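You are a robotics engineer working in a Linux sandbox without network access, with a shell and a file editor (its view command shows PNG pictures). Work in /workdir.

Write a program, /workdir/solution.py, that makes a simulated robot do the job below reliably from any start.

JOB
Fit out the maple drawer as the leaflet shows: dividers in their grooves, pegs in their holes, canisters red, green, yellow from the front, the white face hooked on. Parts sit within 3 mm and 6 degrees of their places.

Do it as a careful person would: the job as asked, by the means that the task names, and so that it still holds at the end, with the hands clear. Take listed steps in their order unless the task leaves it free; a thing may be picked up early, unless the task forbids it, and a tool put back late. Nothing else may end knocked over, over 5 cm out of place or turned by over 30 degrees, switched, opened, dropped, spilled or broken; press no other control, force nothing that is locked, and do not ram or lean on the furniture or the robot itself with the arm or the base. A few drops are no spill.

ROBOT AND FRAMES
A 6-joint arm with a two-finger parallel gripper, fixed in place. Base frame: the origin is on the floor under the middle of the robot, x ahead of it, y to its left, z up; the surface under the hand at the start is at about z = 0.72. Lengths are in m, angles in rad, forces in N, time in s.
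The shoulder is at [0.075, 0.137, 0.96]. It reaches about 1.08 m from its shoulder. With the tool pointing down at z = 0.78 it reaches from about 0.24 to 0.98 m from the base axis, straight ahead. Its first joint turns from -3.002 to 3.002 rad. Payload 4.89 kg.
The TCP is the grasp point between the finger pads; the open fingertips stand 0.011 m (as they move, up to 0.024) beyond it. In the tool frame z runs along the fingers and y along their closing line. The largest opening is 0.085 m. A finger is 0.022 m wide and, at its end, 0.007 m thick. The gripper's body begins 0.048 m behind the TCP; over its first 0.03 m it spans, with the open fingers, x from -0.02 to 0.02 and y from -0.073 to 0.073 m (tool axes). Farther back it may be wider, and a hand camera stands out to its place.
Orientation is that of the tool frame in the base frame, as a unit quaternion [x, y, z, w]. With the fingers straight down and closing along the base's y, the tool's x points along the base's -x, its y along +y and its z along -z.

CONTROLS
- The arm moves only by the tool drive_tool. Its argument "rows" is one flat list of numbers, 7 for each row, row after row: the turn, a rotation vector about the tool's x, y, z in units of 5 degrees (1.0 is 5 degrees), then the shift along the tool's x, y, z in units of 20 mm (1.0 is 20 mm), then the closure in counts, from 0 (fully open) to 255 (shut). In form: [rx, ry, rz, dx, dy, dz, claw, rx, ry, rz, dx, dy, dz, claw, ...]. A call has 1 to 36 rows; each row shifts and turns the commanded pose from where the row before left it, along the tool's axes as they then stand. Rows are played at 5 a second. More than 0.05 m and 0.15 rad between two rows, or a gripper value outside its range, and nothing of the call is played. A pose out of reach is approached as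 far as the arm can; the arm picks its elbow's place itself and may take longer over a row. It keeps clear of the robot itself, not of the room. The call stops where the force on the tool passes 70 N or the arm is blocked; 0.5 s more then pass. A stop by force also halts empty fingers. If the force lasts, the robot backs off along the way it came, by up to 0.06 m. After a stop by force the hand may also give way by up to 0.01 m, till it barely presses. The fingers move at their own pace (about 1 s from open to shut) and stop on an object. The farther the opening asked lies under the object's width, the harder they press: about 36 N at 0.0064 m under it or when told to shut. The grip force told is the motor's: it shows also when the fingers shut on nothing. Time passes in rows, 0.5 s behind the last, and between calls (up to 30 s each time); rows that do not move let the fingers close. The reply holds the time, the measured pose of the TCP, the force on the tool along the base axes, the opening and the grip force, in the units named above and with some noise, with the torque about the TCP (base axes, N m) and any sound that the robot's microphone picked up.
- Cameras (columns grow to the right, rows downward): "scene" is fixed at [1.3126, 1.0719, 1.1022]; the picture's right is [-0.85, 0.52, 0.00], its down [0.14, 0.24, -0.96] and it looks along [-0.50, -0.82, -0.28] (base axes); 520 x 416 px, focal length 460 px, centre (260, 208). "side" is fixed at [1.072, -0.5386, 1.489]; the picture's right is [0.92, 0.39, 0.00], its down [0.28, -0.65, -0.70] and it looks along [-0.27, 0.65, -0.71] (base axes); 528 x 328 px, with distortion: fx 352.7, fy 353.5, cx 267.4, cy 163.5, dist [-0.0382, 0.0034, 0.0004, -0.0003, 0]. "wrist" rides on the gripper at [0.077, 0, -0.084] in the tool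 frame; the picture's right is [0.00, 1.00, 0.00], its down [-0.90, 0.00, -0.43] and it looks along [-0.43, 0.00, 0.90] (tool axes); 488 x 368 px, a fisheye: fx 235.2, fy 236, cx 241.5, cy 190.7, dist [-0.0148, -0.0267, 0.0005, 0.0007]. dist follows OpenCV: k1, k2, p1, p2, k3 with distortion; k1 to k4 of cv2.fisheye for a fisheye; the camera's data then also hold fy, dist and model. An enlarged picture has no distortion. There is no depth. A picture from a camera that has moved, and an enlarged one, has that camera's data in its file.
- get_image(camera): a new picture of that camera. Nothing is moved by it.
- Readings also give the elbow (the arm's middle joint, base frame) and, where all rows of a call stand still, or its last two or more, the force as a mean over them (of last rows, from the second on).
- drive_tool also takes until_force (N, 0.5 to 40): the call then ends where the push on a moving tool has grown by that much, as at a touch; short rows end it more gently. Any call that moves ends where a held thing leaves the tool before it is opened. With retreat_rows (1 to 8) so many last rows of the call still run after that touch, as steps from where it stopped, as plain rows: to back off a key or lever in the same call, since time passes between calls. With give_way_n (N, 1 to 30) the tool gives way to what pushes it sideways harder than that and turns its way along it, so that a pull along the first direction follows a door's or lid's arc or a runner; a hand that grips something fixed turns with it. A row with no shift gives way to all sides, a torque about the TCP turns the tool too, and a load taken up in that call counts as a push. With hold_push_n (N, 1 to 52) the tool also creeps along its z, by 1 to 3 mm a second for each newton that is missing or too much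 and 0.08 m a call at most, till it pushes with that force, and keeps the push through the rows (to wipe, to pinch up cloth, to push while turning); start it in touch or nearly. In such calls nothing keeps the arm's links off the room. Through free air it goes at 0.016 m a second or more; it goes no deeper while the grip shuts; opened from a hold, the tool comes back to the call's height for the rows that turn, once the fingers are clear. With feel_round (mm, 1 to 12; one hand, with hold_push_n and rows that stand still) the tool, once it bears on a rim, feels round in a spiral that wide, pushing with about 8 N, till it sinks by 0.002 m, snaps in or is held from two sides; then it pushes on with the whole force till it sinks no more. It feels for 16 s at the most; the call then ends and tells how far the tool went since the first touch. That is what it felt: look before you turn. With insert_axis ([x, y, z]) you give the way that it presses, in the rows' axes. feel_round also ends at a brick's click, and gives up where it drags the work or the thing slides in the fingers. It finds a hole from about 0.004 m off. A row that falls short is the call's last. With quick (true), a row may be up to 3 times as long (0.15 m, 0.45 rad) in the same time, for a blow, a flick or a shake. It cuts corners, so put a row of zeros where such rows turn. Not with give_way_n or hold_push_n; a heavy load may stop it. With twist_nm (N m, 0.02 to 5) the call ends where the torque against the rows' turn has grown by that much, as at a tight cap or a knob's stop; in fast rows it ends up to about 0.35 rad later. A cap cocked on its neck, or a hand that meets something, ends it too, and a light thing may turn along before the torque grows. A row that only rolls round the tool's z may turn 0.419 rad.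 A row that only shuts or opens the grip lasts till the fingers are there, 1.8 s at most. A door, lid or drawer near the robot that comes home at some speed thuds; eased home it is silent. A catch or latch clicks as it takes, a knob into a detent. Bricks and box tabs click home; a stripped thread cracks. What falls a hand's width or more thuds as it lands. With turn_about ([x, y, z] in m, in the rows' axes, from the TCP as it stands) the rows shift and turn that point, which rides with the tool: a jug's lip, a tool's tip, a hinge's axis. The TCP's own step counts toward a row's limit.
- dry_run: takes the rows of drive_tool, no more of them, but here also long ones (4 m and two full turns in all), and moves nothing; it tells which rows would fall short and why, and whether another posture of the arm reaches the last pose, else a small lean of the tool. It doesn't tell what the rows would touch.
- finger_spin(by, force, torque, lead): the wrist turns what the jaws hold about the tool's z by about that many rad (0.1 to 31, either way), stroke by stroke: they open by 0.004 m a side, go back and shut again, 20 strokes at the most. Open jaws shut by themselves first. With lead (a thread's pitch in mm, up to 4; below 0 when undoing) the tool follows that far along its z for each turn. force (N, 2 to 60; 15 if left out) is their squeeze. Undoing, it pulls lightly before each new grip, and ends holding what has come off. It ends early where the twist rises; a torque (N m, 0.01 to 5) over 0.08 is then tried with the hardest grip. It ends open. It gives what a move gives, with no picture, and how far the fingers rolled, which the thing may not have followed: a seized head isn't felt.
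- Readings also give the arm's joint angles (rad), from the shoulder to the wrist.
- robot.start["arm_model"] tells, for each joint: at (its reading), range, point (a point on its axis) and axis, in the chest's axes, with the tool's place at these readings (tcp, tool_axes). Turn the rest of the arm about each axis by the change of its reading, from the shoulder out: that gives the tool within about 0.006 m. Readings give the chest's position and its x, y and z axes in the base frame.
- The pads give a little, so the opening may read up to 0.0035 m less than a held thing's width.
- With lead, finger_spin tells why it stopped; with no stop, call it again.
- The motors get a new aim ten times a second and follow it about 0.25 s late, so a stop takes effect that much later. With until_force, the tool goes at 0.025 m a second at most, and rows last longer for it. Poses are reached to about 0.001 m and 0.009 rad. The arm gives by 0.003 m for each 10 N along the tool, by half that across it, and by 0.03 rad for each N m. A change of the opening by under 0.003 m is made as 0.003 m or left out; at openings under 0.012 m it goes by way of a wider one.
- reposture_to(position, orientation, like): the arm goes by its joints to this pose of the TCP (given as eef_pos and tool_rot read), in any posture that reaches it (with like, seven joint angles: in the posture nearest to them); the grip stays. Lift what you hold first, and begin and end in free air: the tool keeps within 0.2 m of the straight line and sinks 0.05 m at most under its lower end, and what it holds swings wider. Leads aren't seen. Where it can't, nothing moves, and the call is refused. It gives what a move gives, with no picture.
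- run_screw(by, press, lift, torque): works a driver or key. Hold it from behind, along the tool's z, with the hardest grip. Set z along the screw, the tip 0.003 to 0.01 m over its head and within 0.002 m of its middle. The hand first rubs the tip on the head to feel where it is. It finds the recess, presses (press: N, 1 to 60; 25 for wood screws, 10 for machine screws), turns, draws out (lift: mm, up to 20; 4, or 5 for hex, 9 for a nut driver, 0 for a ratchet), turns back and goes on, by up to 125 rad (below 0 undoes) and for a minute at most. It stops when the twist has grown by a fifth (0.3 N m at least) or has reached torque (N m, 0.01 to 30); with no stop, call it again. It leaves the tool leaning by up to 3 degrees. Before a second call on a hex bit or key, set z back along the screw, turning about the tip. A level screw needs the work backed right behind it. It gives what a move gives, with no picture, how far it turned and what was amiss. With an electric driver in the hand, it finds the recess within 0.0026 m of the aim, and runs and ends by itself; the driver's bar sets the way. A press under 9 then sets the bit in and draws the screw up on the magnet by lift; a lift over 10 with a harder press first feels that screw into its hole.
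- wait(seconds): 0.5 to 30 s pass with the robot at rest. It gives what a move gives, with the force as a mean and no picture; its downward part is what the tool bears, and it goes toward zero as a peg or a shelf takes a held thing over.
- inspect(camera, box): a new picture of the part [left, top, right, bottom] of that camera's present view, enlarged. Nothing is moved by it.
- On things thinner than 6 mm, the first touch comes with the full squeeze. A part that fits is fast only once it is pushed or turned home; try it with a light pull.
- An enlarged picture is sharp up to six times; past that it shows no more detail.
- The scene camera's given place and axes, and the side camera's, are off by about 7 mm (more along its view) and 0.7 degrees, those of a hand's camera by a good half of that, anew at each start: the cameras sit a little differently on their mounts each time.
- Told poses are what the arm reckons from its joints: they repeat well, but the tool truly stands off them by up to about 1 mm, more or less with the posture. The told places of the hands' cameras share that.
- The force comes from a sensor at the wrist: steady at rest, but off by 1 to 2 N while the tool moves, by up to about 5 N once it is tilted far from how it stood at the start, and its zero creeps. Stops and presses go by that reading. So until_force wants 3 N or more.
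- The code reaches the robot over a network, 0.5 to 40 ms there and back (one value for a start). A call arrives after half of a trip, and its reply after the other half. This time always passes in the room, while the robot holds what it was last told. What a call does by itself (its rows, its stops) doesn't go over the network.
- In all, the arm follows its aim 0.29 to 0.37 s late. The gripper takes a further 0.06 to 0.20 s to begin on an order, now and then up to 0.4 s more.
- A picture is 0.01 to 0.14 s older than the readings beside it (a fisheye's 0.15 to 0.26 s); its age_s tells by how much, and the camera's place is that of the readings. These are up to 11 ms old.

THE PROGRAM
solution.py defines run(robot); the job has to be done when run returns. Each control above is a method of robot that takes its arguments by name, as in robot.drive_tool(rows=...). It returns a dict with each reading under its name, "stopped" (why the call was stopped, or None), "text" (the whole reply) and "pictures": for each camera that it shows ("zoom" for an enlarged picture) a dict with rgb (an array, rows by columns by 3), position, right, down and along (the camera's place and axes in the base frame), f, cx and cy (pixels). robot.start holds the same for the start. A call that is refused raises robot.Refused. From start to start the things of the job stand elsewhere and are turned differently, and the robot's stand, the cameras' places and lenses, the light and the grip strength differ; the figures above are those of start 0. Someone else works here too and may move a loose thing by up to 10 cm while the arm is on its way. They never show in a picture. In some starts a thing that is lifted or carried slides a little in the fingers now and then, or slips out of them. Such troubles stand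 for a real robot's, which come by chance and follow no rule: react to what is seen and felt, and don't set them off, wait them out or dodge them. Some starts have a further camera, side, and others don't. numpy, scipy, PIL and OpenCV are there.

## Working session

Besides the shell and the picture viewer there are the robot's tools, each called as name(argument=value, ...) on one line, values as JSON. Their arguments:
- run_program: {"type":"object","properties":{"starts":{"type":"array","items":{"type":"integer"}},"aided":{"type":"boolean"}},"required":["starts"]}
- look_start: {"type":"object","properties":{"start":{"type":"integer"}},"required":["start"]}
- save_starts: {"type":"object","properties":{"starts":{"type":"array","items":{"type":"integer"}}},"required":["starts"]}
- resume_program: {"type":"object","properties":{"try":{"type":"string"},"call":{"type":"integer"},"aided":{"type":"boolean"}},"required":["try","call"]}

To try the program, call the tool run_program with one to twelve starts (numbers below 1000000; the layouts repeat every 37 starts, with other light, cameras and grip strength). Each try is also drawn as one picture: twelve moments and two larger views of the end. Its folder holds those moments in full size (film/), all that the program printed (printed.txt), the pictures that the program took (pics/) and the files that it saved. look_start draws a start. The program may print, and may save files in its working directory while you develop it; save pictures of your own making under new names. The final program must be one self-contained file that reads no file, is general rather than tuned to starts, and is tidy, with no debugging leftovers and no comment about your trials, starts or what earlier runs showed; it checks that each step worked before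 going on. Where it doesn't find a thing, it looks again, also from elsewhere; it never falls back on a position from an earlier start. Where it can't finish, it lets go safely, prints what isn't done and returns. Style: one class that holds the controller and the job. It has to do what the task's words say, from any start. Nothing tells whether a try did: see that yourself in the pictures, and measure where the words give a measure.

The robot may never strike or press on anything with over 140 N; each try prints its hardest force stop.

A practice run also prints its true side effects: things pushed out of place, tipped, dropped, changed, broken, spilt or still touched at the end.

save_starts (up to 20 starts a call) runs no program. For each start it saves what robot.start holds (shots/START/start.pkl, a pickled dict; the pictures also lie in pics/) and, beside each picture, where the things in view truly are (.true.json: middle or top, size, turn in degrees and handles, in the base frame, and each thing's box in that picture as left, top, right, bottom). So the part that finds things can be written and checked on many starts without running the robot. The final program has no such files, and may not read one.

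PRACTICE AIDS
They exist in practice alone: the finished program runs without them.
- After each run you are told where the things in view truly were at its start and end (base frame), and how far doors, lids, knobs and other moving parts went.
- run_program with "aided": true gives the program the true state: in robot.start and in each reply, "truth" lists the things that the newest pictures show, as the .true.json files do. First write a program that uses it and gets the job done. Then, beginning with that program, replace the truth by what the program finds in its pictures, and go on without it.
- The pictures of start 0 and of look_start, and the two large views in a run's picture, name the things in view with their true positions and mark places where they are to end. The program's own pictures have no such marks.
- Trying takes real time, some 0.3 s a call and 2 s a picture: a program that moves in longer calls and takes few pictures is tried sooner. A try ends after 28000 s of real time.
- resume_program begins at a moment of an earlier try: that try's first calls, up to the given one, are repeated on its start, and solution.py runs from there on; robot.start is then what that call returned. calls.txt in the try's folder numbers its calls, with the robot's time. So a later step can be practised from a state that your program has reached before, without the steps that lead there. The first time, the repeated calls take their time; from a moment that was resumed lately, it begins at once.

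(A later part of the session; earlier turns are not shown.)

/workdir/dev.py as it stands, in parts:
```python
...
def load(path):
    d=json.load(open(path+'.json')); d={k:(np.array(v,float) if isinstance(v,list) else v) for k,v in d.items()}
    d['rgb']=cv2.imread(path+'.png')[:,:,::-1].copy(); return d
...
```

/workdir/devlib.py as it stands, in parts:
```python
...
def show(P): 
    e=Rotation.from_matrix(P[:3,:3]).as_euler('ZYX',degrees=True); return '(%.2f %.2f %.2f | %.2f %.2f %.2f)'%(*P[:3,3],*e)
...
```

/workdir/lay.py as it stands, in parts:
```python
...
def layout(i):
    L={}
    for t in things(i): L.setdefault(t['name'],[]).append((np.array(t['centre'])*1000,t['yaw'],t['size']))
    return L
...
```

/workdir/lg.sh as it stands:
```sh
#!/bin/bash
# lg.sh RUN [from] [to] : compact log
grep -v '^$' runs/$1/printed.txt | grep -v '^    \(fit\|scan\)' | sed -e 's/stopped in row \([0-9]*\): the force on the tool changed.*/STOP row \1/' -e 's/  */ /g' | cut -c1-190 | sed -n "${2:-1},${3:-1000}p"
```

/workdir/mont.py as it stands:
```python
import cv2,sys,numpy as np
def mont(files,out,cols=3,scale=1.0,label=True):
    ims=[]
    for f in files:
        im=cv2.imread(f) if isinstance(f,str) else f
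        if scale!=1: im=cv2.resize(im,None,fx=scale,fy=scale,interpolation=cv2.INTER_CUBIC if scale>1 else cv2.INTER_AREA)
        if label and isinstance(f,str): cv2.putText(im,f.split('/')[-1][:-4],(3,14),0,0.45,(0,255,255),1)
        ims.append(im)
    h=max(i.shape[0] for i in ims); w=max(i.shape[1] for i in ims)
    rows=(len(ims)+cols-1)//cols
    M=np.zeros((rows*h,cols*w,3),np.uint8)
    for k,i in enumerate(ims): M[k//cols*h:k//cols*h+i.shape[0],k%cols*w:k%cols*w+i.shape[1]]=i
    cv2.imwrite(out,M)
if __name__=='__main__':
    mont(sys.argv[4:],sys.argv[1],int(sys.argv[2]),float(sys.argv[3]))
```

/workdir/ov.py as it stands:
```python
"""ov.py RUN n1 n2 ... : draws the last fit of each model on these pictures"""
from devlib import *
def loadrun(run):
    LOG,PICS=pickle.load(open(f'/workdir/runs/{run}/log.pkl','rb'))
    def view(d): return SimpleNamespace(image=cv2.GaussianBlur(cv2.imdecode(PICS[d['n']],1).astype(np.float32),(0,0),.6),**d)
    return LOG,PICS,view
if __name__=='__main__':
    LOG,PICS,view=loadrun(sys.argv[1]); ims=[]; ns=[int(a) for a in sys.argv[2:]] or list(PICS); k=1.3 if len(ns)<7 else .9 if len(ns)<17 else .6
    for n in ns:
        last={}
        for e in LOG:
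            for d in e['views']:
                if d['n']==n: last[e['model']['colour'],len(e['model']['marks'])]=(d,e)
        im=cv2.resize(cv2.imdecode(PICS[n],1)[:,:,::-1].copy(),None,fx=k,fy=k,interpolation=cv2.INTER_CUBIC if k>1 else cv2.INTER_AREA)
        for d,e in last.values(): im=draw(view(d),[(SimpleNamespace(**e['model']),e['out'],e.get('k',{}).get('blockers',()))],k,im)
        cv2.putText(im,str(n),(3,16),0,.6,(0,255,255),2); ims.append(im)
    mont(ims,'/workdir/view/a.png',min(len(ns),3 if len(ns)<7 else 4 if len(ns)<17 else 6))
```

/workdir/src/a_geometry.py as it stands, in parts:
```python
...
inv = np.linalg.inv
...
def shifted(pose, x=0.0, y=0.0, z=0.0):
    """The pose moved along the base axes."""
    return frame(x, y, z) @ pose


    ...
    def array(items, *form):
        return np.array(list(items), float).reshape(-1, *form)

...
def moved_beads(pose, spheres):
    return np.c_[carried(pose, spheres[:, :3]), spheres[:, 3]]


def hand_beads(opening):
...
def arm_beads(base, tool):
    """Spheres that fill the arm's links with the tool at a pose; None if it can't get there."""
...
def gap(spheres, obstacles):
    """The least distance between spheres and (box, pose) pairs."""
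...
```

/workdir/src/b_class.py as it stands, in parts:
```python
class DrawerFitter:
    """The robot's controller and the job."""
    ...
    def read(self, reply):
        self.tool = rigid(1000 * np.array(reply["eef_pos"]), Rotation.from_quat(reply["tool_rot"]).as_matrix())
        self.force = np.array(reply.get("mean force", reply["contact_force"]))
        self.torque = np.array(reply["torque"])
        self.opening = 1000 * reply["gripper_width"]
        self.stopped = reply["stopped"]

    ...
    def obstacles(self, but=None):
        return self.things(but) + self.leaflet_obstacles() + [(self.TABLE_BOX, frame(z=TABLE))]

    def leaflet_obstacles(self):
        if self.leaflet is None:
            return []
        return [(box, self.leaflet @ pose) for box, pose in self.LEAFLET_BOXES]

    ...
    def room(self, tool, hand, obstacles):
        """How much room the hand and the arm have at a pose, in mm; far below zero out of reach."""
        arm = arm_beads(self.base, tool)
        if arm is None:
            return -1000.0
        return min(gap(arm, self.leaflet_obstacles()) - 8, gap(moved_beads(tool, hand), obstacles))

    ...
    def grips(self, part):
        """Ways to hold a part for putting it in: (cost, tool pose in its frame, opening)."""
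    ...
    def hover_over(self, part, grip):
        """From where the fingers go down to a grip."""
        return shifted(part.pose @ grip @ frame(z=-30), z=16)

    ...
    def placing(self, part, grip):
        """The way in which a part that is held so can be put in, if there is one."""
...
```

```bash
cd /workdir && grep -l 'left the tool' runs/*/printed.txt; grep -h -B3 'left the tool' runs/*/printed.txt | cut -c1-150; cat > st.py <<'E'
from devlib import *
exec(open('/workdir/src/b_class.py').read())
def state(run,call=None):
    S=pickle.load(open(f'/workdir/runs/{run}/states.pkl','rb')); 
    j=DrawerFitter.__new__(DrawerFitter); vars(j).update(pickle.loads(S[call or max(S)])); return j
E
cat > t8.py <<'E'
from st import *
for run in ('019_start9','019_start10','019_start1','019_start2','019_start13'):
    S=sorted(pickle.load(open(f'/workdir/runs/{run}/states.pkl','rb')))
    j=state(run,S[1]); p=j.dividers[1]; print(run,show(inv(j.drawer)@p.pose),show(p.pose))
    for cost,grip,op in sorted(j.grips(p),key=lambda o:o[0]):
        tool=p.pose@grip; h=hand_beads(op); arm=arm_beads(j.base,tool)
        print('  %.1f x%.0f'%(cost,grip[0,3]),'arm',None if arm is None else round(gap(arm,j.leaflet_obstacles())),'drawer %.0f'%gap(moved_beads(tool,h),[(b,j.drawer) for b in j.DRAWER_BOXES]),'all %.0f'%gap(moved_beads(tool,h),j.obstacles(p)),[round(j.room(t,h,j.obstacles(p))) for t in (tool,shifted(tool,z=16),j.hover_over(p,grip))],j.placing(p,grip))
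E
python3 t8.py | head -42; python3 ov.py 019_start12 180 182 184
```

```text
runs/008_start0/printed.txt
runs/018_start11/printed.txt
runs/019_start12/printed.txt
back [0.6902 0.6243 0.7911] [ 0.   0.3 -0.9]
face down [0.7313 0.4942 0.8294] [ 0.03  0.26 -0.06]
shut 0.018 36.2 [0.01 0.48 0.47] [-0.03, -0.01, 0.01]
STOP stopped in row 5: the held thing left the tool; the commanded pose is now the measured one
--
  #208 t277.2 4r [ 716.9 -202.2  822.8] F [-0.3, 0.5, 0.01] T [-0.03, -0.07, -0.02] w15.6 
  grasp (0.14 1.03 63.15|-0.00 0.00 0.00)
> put_in peg 5 t277
  #209 t280.0 13r [803.4 144.2 875.4] F [0.0, 0.2, 0.2] T [0.01, -0.02, 0.01] w0.0 stopped in row 11: the held thing left the tool; the commanded pose
--
  #175 t260.9 2r [ 606.7 -322.7  819. ] F [0.1, -0.2, 0.0] T [0.03, 0.03, 0.03] w31.7 
  #176 t263.0 7r until_force=5 [ 606.8 -322.7  787.6] F [0.0, 0.0, 0.4] T [0.01, -0.02, 0.03] w31.7 
  #177 t264.3 1r [ 606.8 -322.7  787.5] F [-0.02, -0.06, 0.31] T [0.03, -0.03, 0.02] w15.5 
  #178 t265.9 4r [ 606.8 -322.6  823. ] F [-0.12, 0.25, 0.02] T [-0.02, -0.02, -0.01] w0.0 stopped in row 4: the held thing left the tool; the command
019_start9 (93.82 -201.44 6.02 | -3.62 -0.01 0.00) (908.38 28.61 725.57 | -3.61 0.00 0.00)
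  0.0 x0 arm 91 drawer -7 all -7 [-7, 1, 14] (0, 0)
  1.5 x-15 arm 103 drawer -8 all -8 [-8, 0, 13] (0, 0)
  3.0 x-30 arm 115 drawer -9 all -9 [-9, -1, 12] (0, 0)
  5.0 x-1 arm 105 drawer -7 all -7 [-7, 1, 14] (0, 0)
  6.5 x-16 arm 116 drawer -8 all -8 [-8, 0, 13] (0, 0)
  8.0 x-31 arm 127 drawer -8 all -8 [-8, 0, 12] (0, 0)
  10.0 x-2 arm 116 drawer -7 all -7 [-7, 2, 14] (0, 0)
  11.5 x-17 arm 127 drawer -7 all -7 [-7, 1, 13] (0, 0)
  13.0 x-32 arm 136 drawer -8 all -8 [-8, 0, 12] (0, 0)
  15.0 x-3 arm 125 drawer -6 all -6 [-6, 2, 14] (0, 0)
  16.5 x-18 arm 134 drawer -7 all -7 [-7, 1, 13] (0, 0)
  18.0 x-33 arm 141 drawer -8 all -8 [-8, 1, 12] (0, 0)
019_start10 (79.04 -210.59 6.00 | -7.72 0.01 0.00) (943.16 -130.40 725.97 | -7.67 0.00 0.00)
  0.0 x0 arm 54 drawer 1 all 1 [1, 8, 23] (0, 0)
  1.5 x-15 arm 66 drawer -1 all -1 [-1, 6, 21] (0, 0)
  3.0 x-30 arm 74 drawer -3 all -3 [-3, 5, 19] (0, 0)
  5.0 x-1 arm 66 drawer 1 all 1 [1, 8, 23] (0, 0)
  6.5 x-16 arm 72 drawer -1 all -1 [-1, 7, 21] (0, 0)
  8.0 x-31 arm 76 drawer -3 all -3 [-3, 5, 19] (0, 0)
  10.0 x-2 arm 68 drawer 0 all 0 [0, 8, 23] (0, 0)
  11.5 x-17 arm 71 drawer -1 all -1 [-1, 7, 21] (0, 0)
  13.0 x-32 arm 71 drawer -3 all -3 [-3, 5, 18] (0, 0)
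  15.0 x-3 arm 64 drawer 0 all 0 [0, 8, 22] (0, 0)
  16.5 x-18 arm 64 drawer -1 all -1 [-1, 7, 20] (0, 0)
  18.0 x-33 arm 62 drawer -3 all -3 [-3, 5, 18] (0, 0)
019_start1 (90.58 -211.22 5.97 | 1.09 0.01 -0.01) (856.28 18.29 725.83 | 1.14 0.00 0.00)
  0.0 x0 arm 117 drawer 1 all 1 [1, 9, 24] (0, 0)
  1.5 x-15 arm 126 drawer 1 all 1 [1, 9, 24] (0, 0)
  3.0 x-30 arm 135 drawer 2 all 2 [2, 9, 25] (0, 0)
  5.0 x-1 arm 127 drawer 2 all 2 [2, 9, 24] (0, 0)
  6.5 x-16 arm 135 drawer 2 all 2 [2, 9, 24] (0, 0)
  8.0 x-31 arm 141 drawer 2 all 2 [2, 10, 25] (0, 0)
  10.0 x-2 arm 134 drawer 2 all 2 [2, 10, 24] (0, 0)
  11.5 x-17 arm 135 drawer 2 all 2 [2, 10, 24] (0, 0)
  13.0 x-32 arm 131 drawer 3 all 3 [3, 10, 25] (0, 0)
  15.0 x-3 arm 129 drawer 2 all 2 [2, 10, 24] (0, 0)
  16.5 x-18 arm 125 drawer 3 all 3 [3, 10, 25] (0, 0)
  18.0 x-33 arm 120 drawer 3 all 3 [3, 11, 25] (0, 0)
019_start2 (32.94 -207.65 5.94 | 11.39 0.03 -0.02) (897.49 -128.16 725.25 | 11.27 0.00 0.00)
  0.0 x0 arm 80 drawer -2 all -2 [-2, 6, 20] (0, 0)
  1.5 x-15 arm 82 drawer 1 all 1 [1, 8, 23] (0, 0)
```

View /workdir/view/a.png

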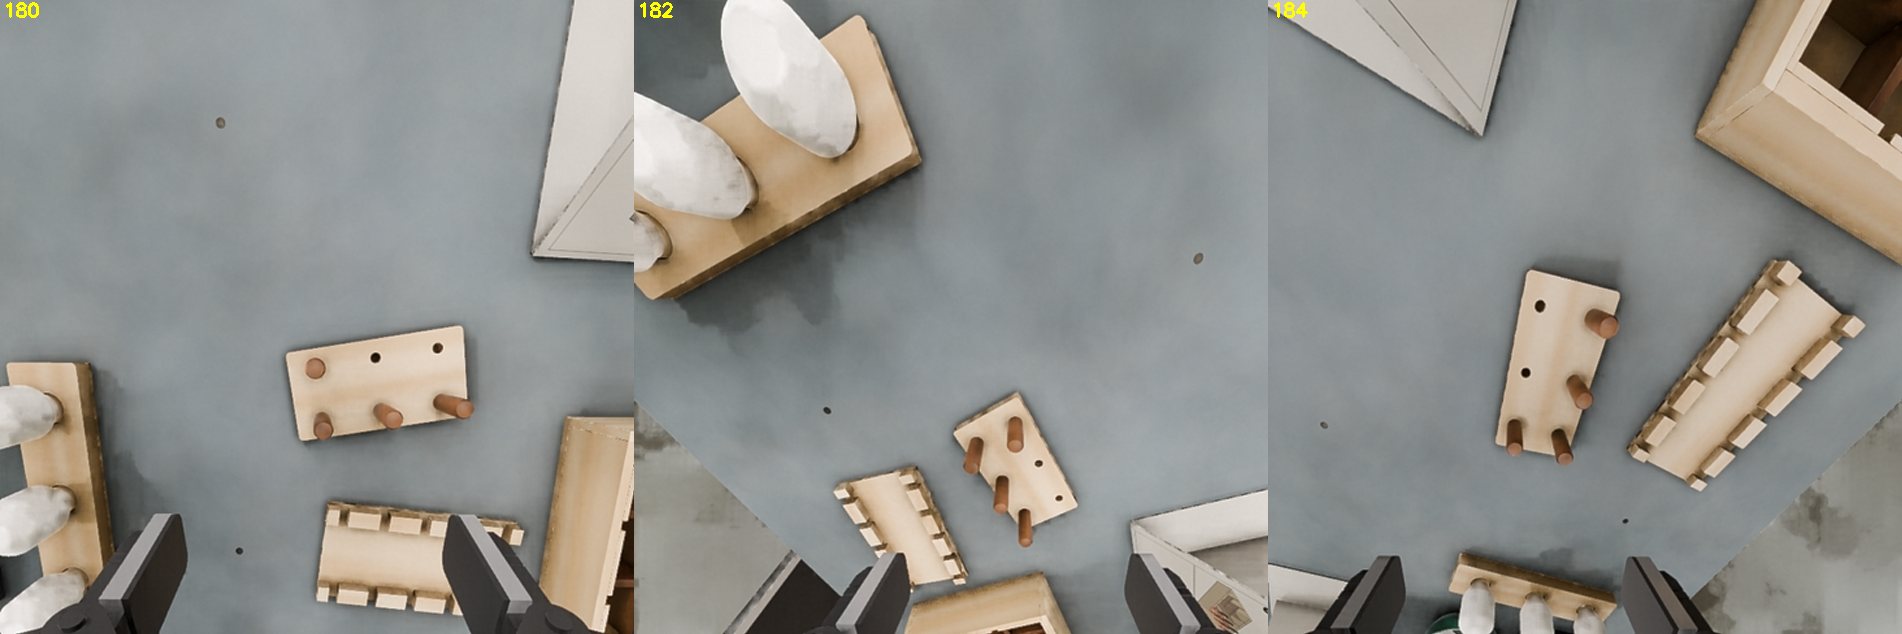

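```bash
cd /workdir && cat > t9.py <<'E'
from st import *
j=state('019_start13'); print(show(j.drawer),show(j.leaflet)); print(np.array(j.ground).round())
import lay; L=lay.layout(13)
for k,v in L.items():
    if 'canister' in k or 'face' in k or 'rest' in k: print(k,[(np.round(c),y) for c,y,_ in v])
E
python3 t9.py; grep -A12 'locate red' runs/019_start13/printed.txt | cut -c1-140; ls runs/019_start13; cat lay.py
```

```text
(815.05 228.93 719.72 | -0.03 0.04 0.00) (508.62 206.96 720.50 | 8.06 0.00 0.00)
[[ 449.  199.  721.]
 [ 815.  229.  720.]
 [ 893.  -61.  720.]
 [ 706. -100.  720.]]
red canister [(array([818., 591., 754.]), 46.0)]
green canister [(array([667., 603., 754.]), 64.0)]
yellow canister [(array([912., 581., 754.]), 82.0)]
white drawer face [(array([783., 492., 771.]), 179.0)]
> locate red canister t321
  #234 t323.7 9r [ 739.   531.1 1017.7] F [-0.53, -0.42, 1.2] T [0.09, 0.08, -0.02] w85.3 
    scan red 235 [0.85, 0.48, 0.43] (816.47 586.45 719.74|-44.22 0.00 0.00)
    scan green 235 [0.72, 0.47, 0.38] (668.97 601.45 719.74|-28.34 0.00 0.00)
    fit green [235] q0.86 (667.09 601.62 719.72|-26.13 0.00 0.00) d (-1.73 -0.75 -0.02|2.21 0.00 0.00)
    fit green [235] q0.38 (674.07 591.61 719.75|62.74 0.00 -0.00) d (1.84 -0.64 0.00|-2.60 0.00 -0.00)
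    fit green [235] q0.37 (659.17 598.66 719.75|64.04 0.00 -0.00) d (0.93 0.28 0.00|2.38 0.00 -0.00)
    scan yellow 235 [0.65, 0.42, 0.4] (906.47 576.45 719.74|-7.16 0.00 0.00)
    fit yellow [235] q0.89 (913.43 580.19 719.76|-7.87 0.00 -0.00) d (6.44 4.58 0.02|-0.71 0.00 -0.00)
    fit yellow [235] q0.29 (906.46 575.01 719.74|-94.39 -0.00 0.00) d (0.03 -5.02 -0.00|-6.20 -0.00 0.00)
    fit yellow [235] q0.37 (907.01 575.26 719.74|82.07 -0.00 -0.00) d (-3.11 5.37 -0.01|-0.99 -0.00 -0.00)
    scan white 235 [0.73, 0.58, 0.51] (782.72 486.45 725.74|-1.62 0.00 0.00)
    fit white [235] q0.91 (782.91 486.23 725.71|-1.26 0.01 -0.00) d (0.20 -0.21 -0.03|0.37 0.01 -0.00)
calls.txt
film
film.png
log.pkl
pics
printed.txt
solution.py
states.pkl
from devlib import *
import glob
def things(i):
    T={}
    for f in sorted(glob.glob(f'/workdir/shots/{i}/pics/*.true.json')):
        for t in json.load(open(f))['things']: T[(t['name'],tuple(t['centre']))]=t
    return list(T.values())
def layout(i):
    L={}
    for t in things(i): L.setdefault(t['name'],[]).append((np.array(t['centre'])*1000,t['yaw'],t['size']))
    return L
if __name__=='__main__':
  for i in range(37):
    L=layout(i); o='%2d'%i
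    for n,k in (('maple drawer box','D'),('leaflet','L'),('white drawer face','F'),('red canister','r'),('green canister','g'),('yellow canister','y')):
        if n in L:
            c,y,s=L[n][0]; o+=' %s(%3.0f,%4.0f,%4.0f)'%(k,c[0],c[1],y)+('%4.0f'%np.hypot(c[0]-60,c[1]) if k in 'rgyF' else '')
        else: o+=' %s ?'%k
    P=np.mean([c for c,_,_ in L.get('walnut cup peg',[])],0); R=[c for n in L if 'divider' in n and 'rack' not in n for c,_,_ in L[n]]; R=np.mean(R,0)
    print(o,'P(%3.0f,%4.0f) R(%3.0f,%4.0f)'%(*P[:2],*R[:2]))
  print({n for i in range(37) for n in layout(i)})
```

View /workdir/runs/019_start13/film.png

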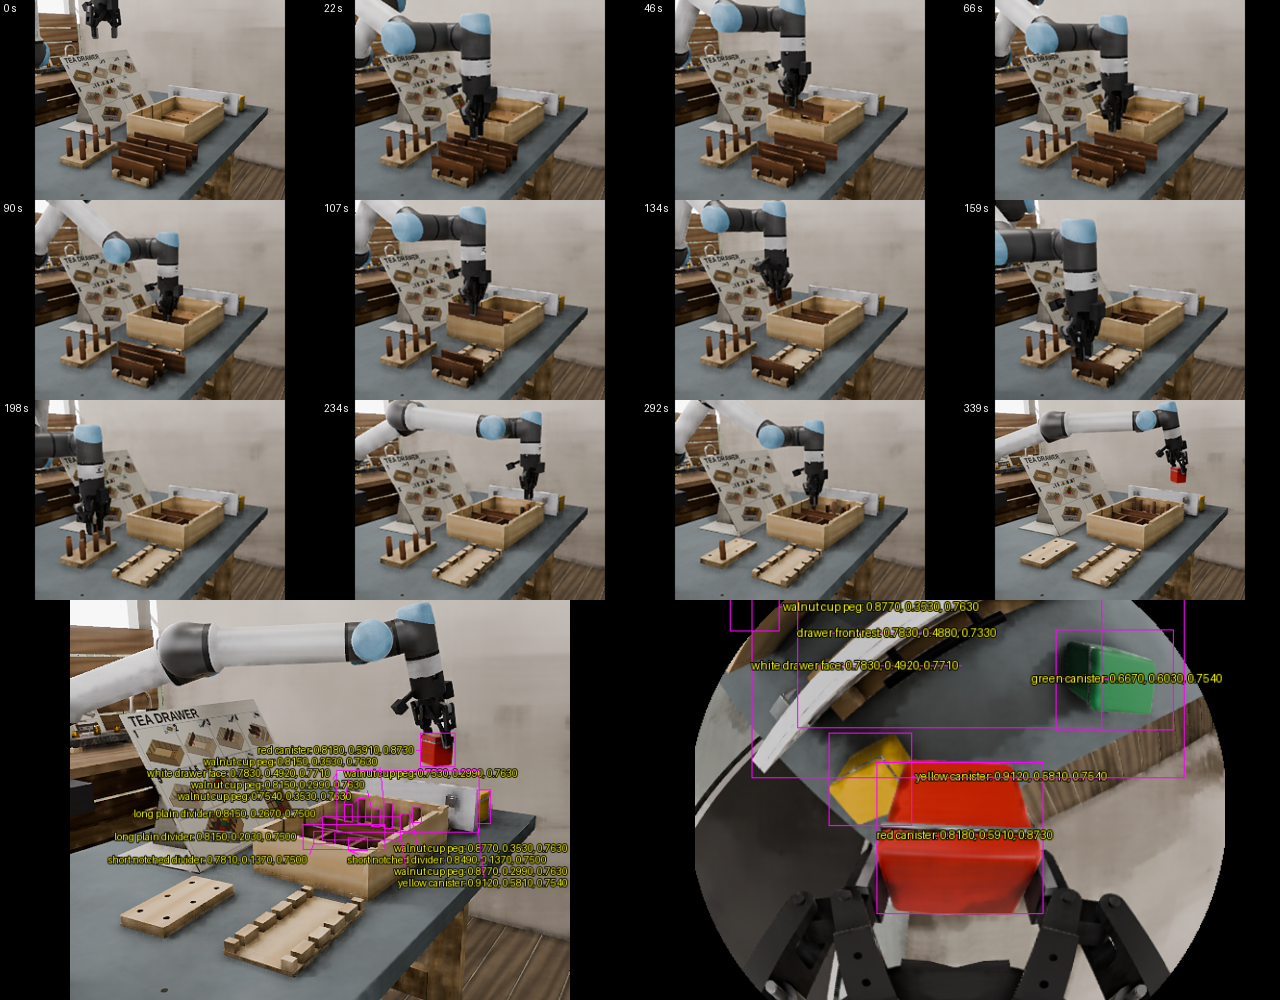

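```bash
cd /workdir && python3 lay.py | cut -c1-200
```

```text
 0 D ? L(501, 190,  87) F(730, 500, 177) 836 r(799, 600,  86) 952 g(691, 625,  79) 888 y(906, 640,  80)1061 P(697,-130) R(886,-122)
 1 D ? L(458, 150,  92) F(750, 513, 171) 860 r(769, 640,  71) 955 g(639, 636,  85) 860 y(915, 622,   3)1057 P(672,-130) R(856, -62)
 2 D ? L(566,  35,  92) F(831, 328,-173) 838 r(874, 489,  94) 950 g(777, 444, 111) 843 y(964, 437, 104)1004 P(732,-284) R(914,-206)
 3 D ? L(523, 167,  87) F(848, 315, 173) 849 r(867, 468,  79) 933 g(690, 490, 107) 798 y(997, 457, -92)1043 P(698,-225) R(934,-216)
 4 D ? L(431, 240,  86) F(750, 457,-170) 828 r(767, 571, 123) 909 g(626, 599, 101) 824 y(898, 594,  94)1027 P(596,-127) R(800,-130)
 5 D ? L ? F(728, 343, 174) 751 r(768, 434,  88) 830 g(637, 474, 150) 747 y(897, 454, 151) 952 P(640,-249) R(829,-257)
 6 D ? L(476,  45,  88) F(780, 309, 179) 784 r(821, 475, 113) 897 g(642, 423, -41) 719 y(963, 402,  68) 988 P(679,-192) R(857,-226)
 7 D ? L ? F(722, 377,-167) 762 r(713, 539,  71) 847 g(474, 507, -66) 655 y(825, 514,  76) 922 P(552,-165) R(749,-183)
 8 D ? L(464, 182,  90) F(732, 476, 179) 824 r(764, 604,  78) 928 g(541, 554,  90) 734 y(920, 581,-154)1038 P(635,-134) R(824, -99)
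 9 D ? L(495, 181,  82) F(832, 476,-168) 907 r(812, 639,  72) 987 g(708, 622,  78) 898 y(917, 625, -57)1061 P(713,-136) R(903, -51)
10 D ? L(564, -20,  95) F(841, 331,-173) 848 r(856, 496,  96) 938 g(688, 450,  83) 773 y(975, 441, 175)1016 P(753,-205) R(934,-210)
11 D ? L(519, 120,  91) F(823, 366,-178) 846 r(876, 476,-119) 945 g(686, 479,  82) 788 y(987, 490,  76)1049 P(694,-208) R(927,-251)
12 D ? L ? F(765, 361, 174) 792 r(754, 471, -86) 839 g(583, 471,  69) 704 y(853, 491, 146) 933 P(623,-265) R(801,-219)
13 D ? L(509, 204,  98) F(783, 492, 179) 875 r(818, 591,  46) 961 g(667, 603,  64) 856 y(912, 581,  82)1031 P(706,-100) R(892, -60)
14 D ? L(502, 111,  89) F(822, 414,-173) 867 r(809, 543,  68) 925 g(683, 529, 104) 817 y(944, 528,  61)1030 P(637,-212) R(873,-204)
15 D ? L ? F(734, 440, 176) 805 r(761, 597,  84) 921 g(596, 568,  87) 781 y(929, 586,  92)1048 P(650,-148) R(852,-174)
16 D ? L(506, 181,  99) F(769, 483,-180) 858 r(812, 569,  76) 943 g(628, 585, 106) 815 y(941, 588,  85)1059 P(674,-169) R(886,-109)
17 D ? L ? F(674, 447,-178) 759 r(728, 597,  54) 896 g(492, 615, -47) 752 y(847, 542, 105) 956 P(570,-106) R(785, -78)
18 D ? L(374,  37,  91) F(732, 325, 174) 746 r(723, 454, 137) 804 g(614, 485,-146) 736 y(836, 493, 136) 919 P(563,-245) R(798,-255)
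19 D ? L(545,  32,  93) F(777, 345, 178) 796 r(862, 459, 102) 924 g(700, 495,  82) 809 y(989, 477, -69)1044 P(717,-205) R(911,-210)
20 D ? L ? F(820, 411,-174) 864 r(815, 565,  90) 943 g(689, 557,  40) 840 y(913, 568, 109)1025 P(698, -95) R(891,-173)
21 D ? L(458, 102,  86) F(723, 387, 179) 768 r(759, 493,  58) 855 g(601, 499, -80) 736 y(926, 469,  87) 985 P(636,-219) R(807,-184)
22 D ? L ? F(733, 460, 178) 815 r(799, 575,  89) 936 g(630, 555,  56) 796 y(891, 556,  75)1000 P(662,-117) R(903,-143)
23 D ? L(502,  18,  97) F(776, 342,-168) 793 r(804, 486, 130) 889 g(704, 492,  98) 810 y(911, 473,  69) 974 P(706,-228) R(882,-239)
24 D ? L(473,  65,  87) F(797, 322, 175) 804 r(820, 420,  92) 868 g(649, 477,  54) 758 y(936, 429, 124) 975 P(655,-233) R(891,-209)
25 D ? L(425, 213,  87) F(735, 390,-180) 780 r(769, 487,  80) 860 g(577, 493, -10) 714 y(910, 501,  72) 987 P(570,-206) R(820,-226)
26 D ? L(417,  76,  94) F(735, 351, 175) 761 r(721, 475,  -6) 814 g(507, 460,-180) 641 y(860, 462,-151) 924 P(590,-173) R(783,-162)
27 D ? L ? F(746, 525,-175) 864 r(752, 684,  92) 973 g(595, 634,  67) 830 y(849, 646, 104)1020 P(630, -55) R(803, -46)
28 D ? L ? F(747, 479, 180) 838 r(751, 571,  83) 896 g(541, 569, -83) 745 y(866, 576,  70) 991 P(662,-188) R(857,-173)
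29 D ? L(476, 120,  93) F(783, 407, 178) 830 r(774, 496,  85) 869 g(662, 516,-135) 793 y(888, 550,  86) 994 P(684,-177) R(912,-149)
30 D ? L ? F(734, 475,-168) 825 r(757, 637, 120) 944 g(596, 595, 107) 801 y(856, 590,-112) 991 P(558,  -2) R(830, -77)
31 D ? L(365, 292,  90) F(712, 539,-172) 846 r(704, 665,  77) 926 g(575, 654, -24) 832 y(825, 652, 145)1005 P(571,   8) R(764, -69)
32 D ? L(465, 144,  84) F(746, 474, 168) 834 r(768, 598,  -1) 927 g(640, 609,-131) 841 y(861, 628, 130)1018 P(651,-127) R(817, -88)
33 D ? L(392, 229,  98) F(708, 406,-175) 765 r(721, 529, 152) 847 g(589, 569,  67) 777 y(853, 550,  77) 965 P(520, -98) R(761,-152)
34 D ? L(545, 153,  94) F(862, 347,-179) 874 r(865, 521, 105) 959 g(777, 454, -12) 849 y(996, 494,  74)1058 P(646,-167) R(932,-191)
35 D ? L(421,  33,  87) F(678, 340, 174) 705 r(717, 446, 103) 794 g(551, 454, -85) 669 y(857, 458,  95) 919 P(597,-233) R(791,-240)
36 D ? L(471, 218,  91) F(815, 483, 175) 896 r(812, 622,  94) 976 g(702, 606, 112) 883 y(917, 615,  68)1055 P(641, -56) R(877,-101)
{'green canister', 'red canister', 'short notched divider', 'yellow canister', 'long plain divider', 'walnut cup peg', 'white drawer face', 'long notched divider', 'white tube bulb', 'leaflet', 'peg b
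```

```bash
cd /workdir && ./lg.sh 019_start2 | grep -n -B14 -A8 'is_seated first' | cut -c1-170; grep -h -A1 'shows_in_place' runs/01[89]*/printed.txt | grep -c . ; for r in 019_start3 019_start7 019_start2; do grep -A2 '> shows_in_place' runs/$r/printed.txt | grep -v '^--' | paste - - - | sed -e 's/> shows_in_place//' -e 's/  */ /g' | awk '{print}' | cut -c1-200 | head -8; done
```

```text
306- #244 t368.3 1r [819. -75.6 844.5] F [-0.4, -0.3, -0.2] T [0.03, -0.02, -0.01] w8.0 
307- #245 t371.7 14r hold_push_n=13 [819.9 -75.7 827.3] F [2.83, -0.21, 7.83] T [0.03, 0.42, -0.01] w8.0 
308- #246 t372.9 3r [818.1 -75.2 843.6] F [-0.15, -0.27, -0.25] T [0.05, 0.04, -0.02] w8.0 
309- grasp (-30.88 0.63 30.50|0.01 1.26 -0.00) drawer (853.48 79.37 719.37|-1.34 -0.02 0.02) True held (849.20 -76.70 813.35|-1.38 -0.46 -0.24)
310- #247 t374.7 6r [822.7 54.2 833.8] F [-0.18, 0.29, -0.05] T [0.01, -0.04, -0.01] w8.0 
311-> sight first plain divider t375
312- grasp (-28.66 0.63 30.50|0.00 1.26 -0.00) drawer (853.19 78.72 719.37|-1.44 -0.02 0.02) None held (851.02 52.75 802.96|-1.49 -0.17 0.14)
313- TRUTH long plain divider [0.853, 0.053, 0.844] 89.0 10 [0.804, 0.885]
314- #250 t376.1 3r [824.1 53.9 833.2] F [-0.2, -0.02, 0.2] T [-0.04, 0.01, 0.0] w8.0 
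315- #251 t377.7 5r [824.3 53.7 824.7] F [-0.02, -0.05, 0.3] T [0.0, 0.04, 0.0] w8.0 
316- #252 t381.2 16r until_force=14 [827.1 53.6 767.7] F [1.2, -0.3, 0.6] T [0.01, -0.02, 0.01] w8.0 STOP row 15
317-> let_go first plain divider t381
318- #253 t382.2 1r [827. 53.6 767.6] F [0.19, -0.25, 0.81] T [0.0, 0.03, 0.0] w17.2 
319- #254 t383.8 5r [823.6 53.4 833.7] F [-0.37, -0.05, 0.87] T [0.01, -0.01, -0.01] w17.2 
320:> is_seated first plain divider t384
321-> shows_in_place first plain divider t384
322- = True q0.56 (-0.04 0.53 0.02|0.31 0.00 -0.00)
323-STATE 255
324-> fit_part second plain divider t384
325-> take second plain divider t384
326- #256 t386.5 10r [ 913. -206.3 811.7] F [0.14, -0.15, 0.53] T [-0.02, 0.03, 0.01] w24.4 
327-> check_place second plain divider t386
328- = 1.245013763362143 q0.96 (-0.03 0.01 0.00|-0.02 0.00 0.00)
485
 long notched divider t48	 fit walnut [33] q0.82 (866.57 -11.48 727.37|-0.12 -0.04 0.06) d (0.41 0.82 -0.63|-0.02 -0.01 -0.00)	 = True q0.82 (0.41 0.82 -0.63|-0.02 -0.01 -0.00)
 first plain divider t76	 fit walnut [53] q0.76 (866.41 54.49 728.06|-0.11 -0.03 0.06) d (1.14 0.16 -0.01|0.03 0.00 -0.00)	 = True q0.76 (1.14 0.16 -0.01|0.03 0.00 -0.00)
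 second plain divider t105	 fit walnut [73] q0.53 (866.83 117.08 728.14|-0.02 -0.03 0.06) d (0.98 -0.31 0.01|0.10 0.00 0.00)	 = True q0.53 (0.98 -0.31 0.01|0.10 0.00 0.00)
 back short divider t138	 fit walnut [95] q0.59 (833.18 -11.31 728.03|89.76 -0.06 -0.03) d (-0.00 -0.67 0.04|-0.09 -0.00 0.00)	 = True q0.59 (-0.00 -0.67 0.04|-0.09 -0.00 0.00)
 front short divider t172	 fit walnut [117] q0.43 (901.13 -11.33 728.04|89.89 -0.06 -0.03) d (0.00 -0.93 0.02|0.05 -0.00 0.00)	 = True q0.43 (0.00 -0.93 0.02|0.05 -0.00 0.00)
 peg 1 t196	 fit walnut [136] q0.68 (928.40 149.80 729.19|-0.03 0.07 0.03) d (0.44 -0.01 -0.01|-0.00 0.09 -0.02)	 = True q0.68 (0.44 -0.01 -0.01|-0.00 0.09 -0.02)
 peg 2 t218	 fit walnut [153] q0.55 (928.42 203.52 729.35|0.02 0.09 0.10) d (0.70 0.18 0.09|0.00 0.12 0.04)	 = True q0.55 (0.70 0.18 0.09|0.00 0.12 0.04)
 peg 3 t240	 fit walnut [170] q0.60 (866.21 149.68 729.27|-0.06 0.07 0.04) d (-0.01 0.31 0.10|-0.00 0.09 -0.02)	 = True q0.60 (-0.01 0.31 0.10|-0.00 0.09 -0.02)
 long notched divider t50	 fit walnut [33] q0.83 (716.42 36.88 726.96|-0.41 -0.02 0.00) d (0.33 0.09 -0.13|-0.24 -0.02 -0.00)	 = True q0.83 (0.33 0.09 -0.13|-0.24 -0.02 -0.00)
 first plain divider t80	 fit walnut [53] q0.81 (716.35 102.83 726.46|0.05 0.02 0.00) d (0.50 -0.26 -0.63|0.19 0.02 0.00)	 = True q0.81 (0.50 -0.26 -0.63|0.19 0.02 0.00)
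 second plain divider t109	 fit walnut [73] q0.64 (716.36 165.52 727.07|-0.16 0.00 0.00) d (0.26 -0.39 -0.03|-0.03 0.00 0.00)	 = True q0.64 (0.26 -0.39 -0.03|-0.03 0.00 0.00)
 back short divider t150	 fit walnut [97] q0.60 (682.28 37.80 727.16|89.84 -0.00 -0.00) d (-0.00 -0.17 0.06|-0.01 -0.00 0.00)	 = True q0.60 (-0.00 -0.17 0.06|-0.01 -0.00 0.00)
 front short divider t186	 fit walnut [119] q0.48 (750.31 37.69 727.13|89.58 -0.00 -0.00) d (-0.00 -0.38 0.04|-0.34 -0.00 0.00)	 = True q0.48 (-0.00 -0.38 0.04|-0.34 -0.00 0.00)
 peg 1 t211	 fit walnut [138] q0.71 (777.56 198.36 728.30|-0.08 0.12 -0.00) d (-0.51 0.20 0.20|-0.00 0.12 -0.01)	 = True q0.71 (-0.51 0.20 0.20|-0.00 0.12 -0.01)
 peg 2 t233	 fit walnut [155] q0.67 (778.08 252.54 728.39|-0.04 0.13 -0.01) d (-0.04 0.44 0.29|-0.00 0.13 -0.01)	 = True q0.67 (-0.04 0.44 0.29|-0.00 0.13 -0.01)
 peg 3 t256	 fit walnut [172] q0.67 (715.85 197.76 728.34|-0.09 0.10 -0.06) d (-0.05 -0.32 0.24|-0.00 0.10 -0.06)	 = True q0.67 (-0.05 -0.32 0.24|-0.00 0.10 -0.06)
 long notched divider t46	 fit walnut [33] q0.80 (865.82 -12.89 726.94|-0.17 -0.04 0.02) d (1.03 0.20 -0.40|-0.06 -0.02 -0.00)	 = True q0.80 (1.03 0.20 -0.40|-0.06 -0.02 -0.00)
 first plain divider t384	 fit walnut [255] q0.56 (852.49 52.71 727.37|-1.14 -0.02 0.02) d (-0.04 0.53 0.02|0.31 0.00 -0.00)	 = True q0.56 (-0.04 0.53 0.02|0.31 0.00 -0.00)
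```

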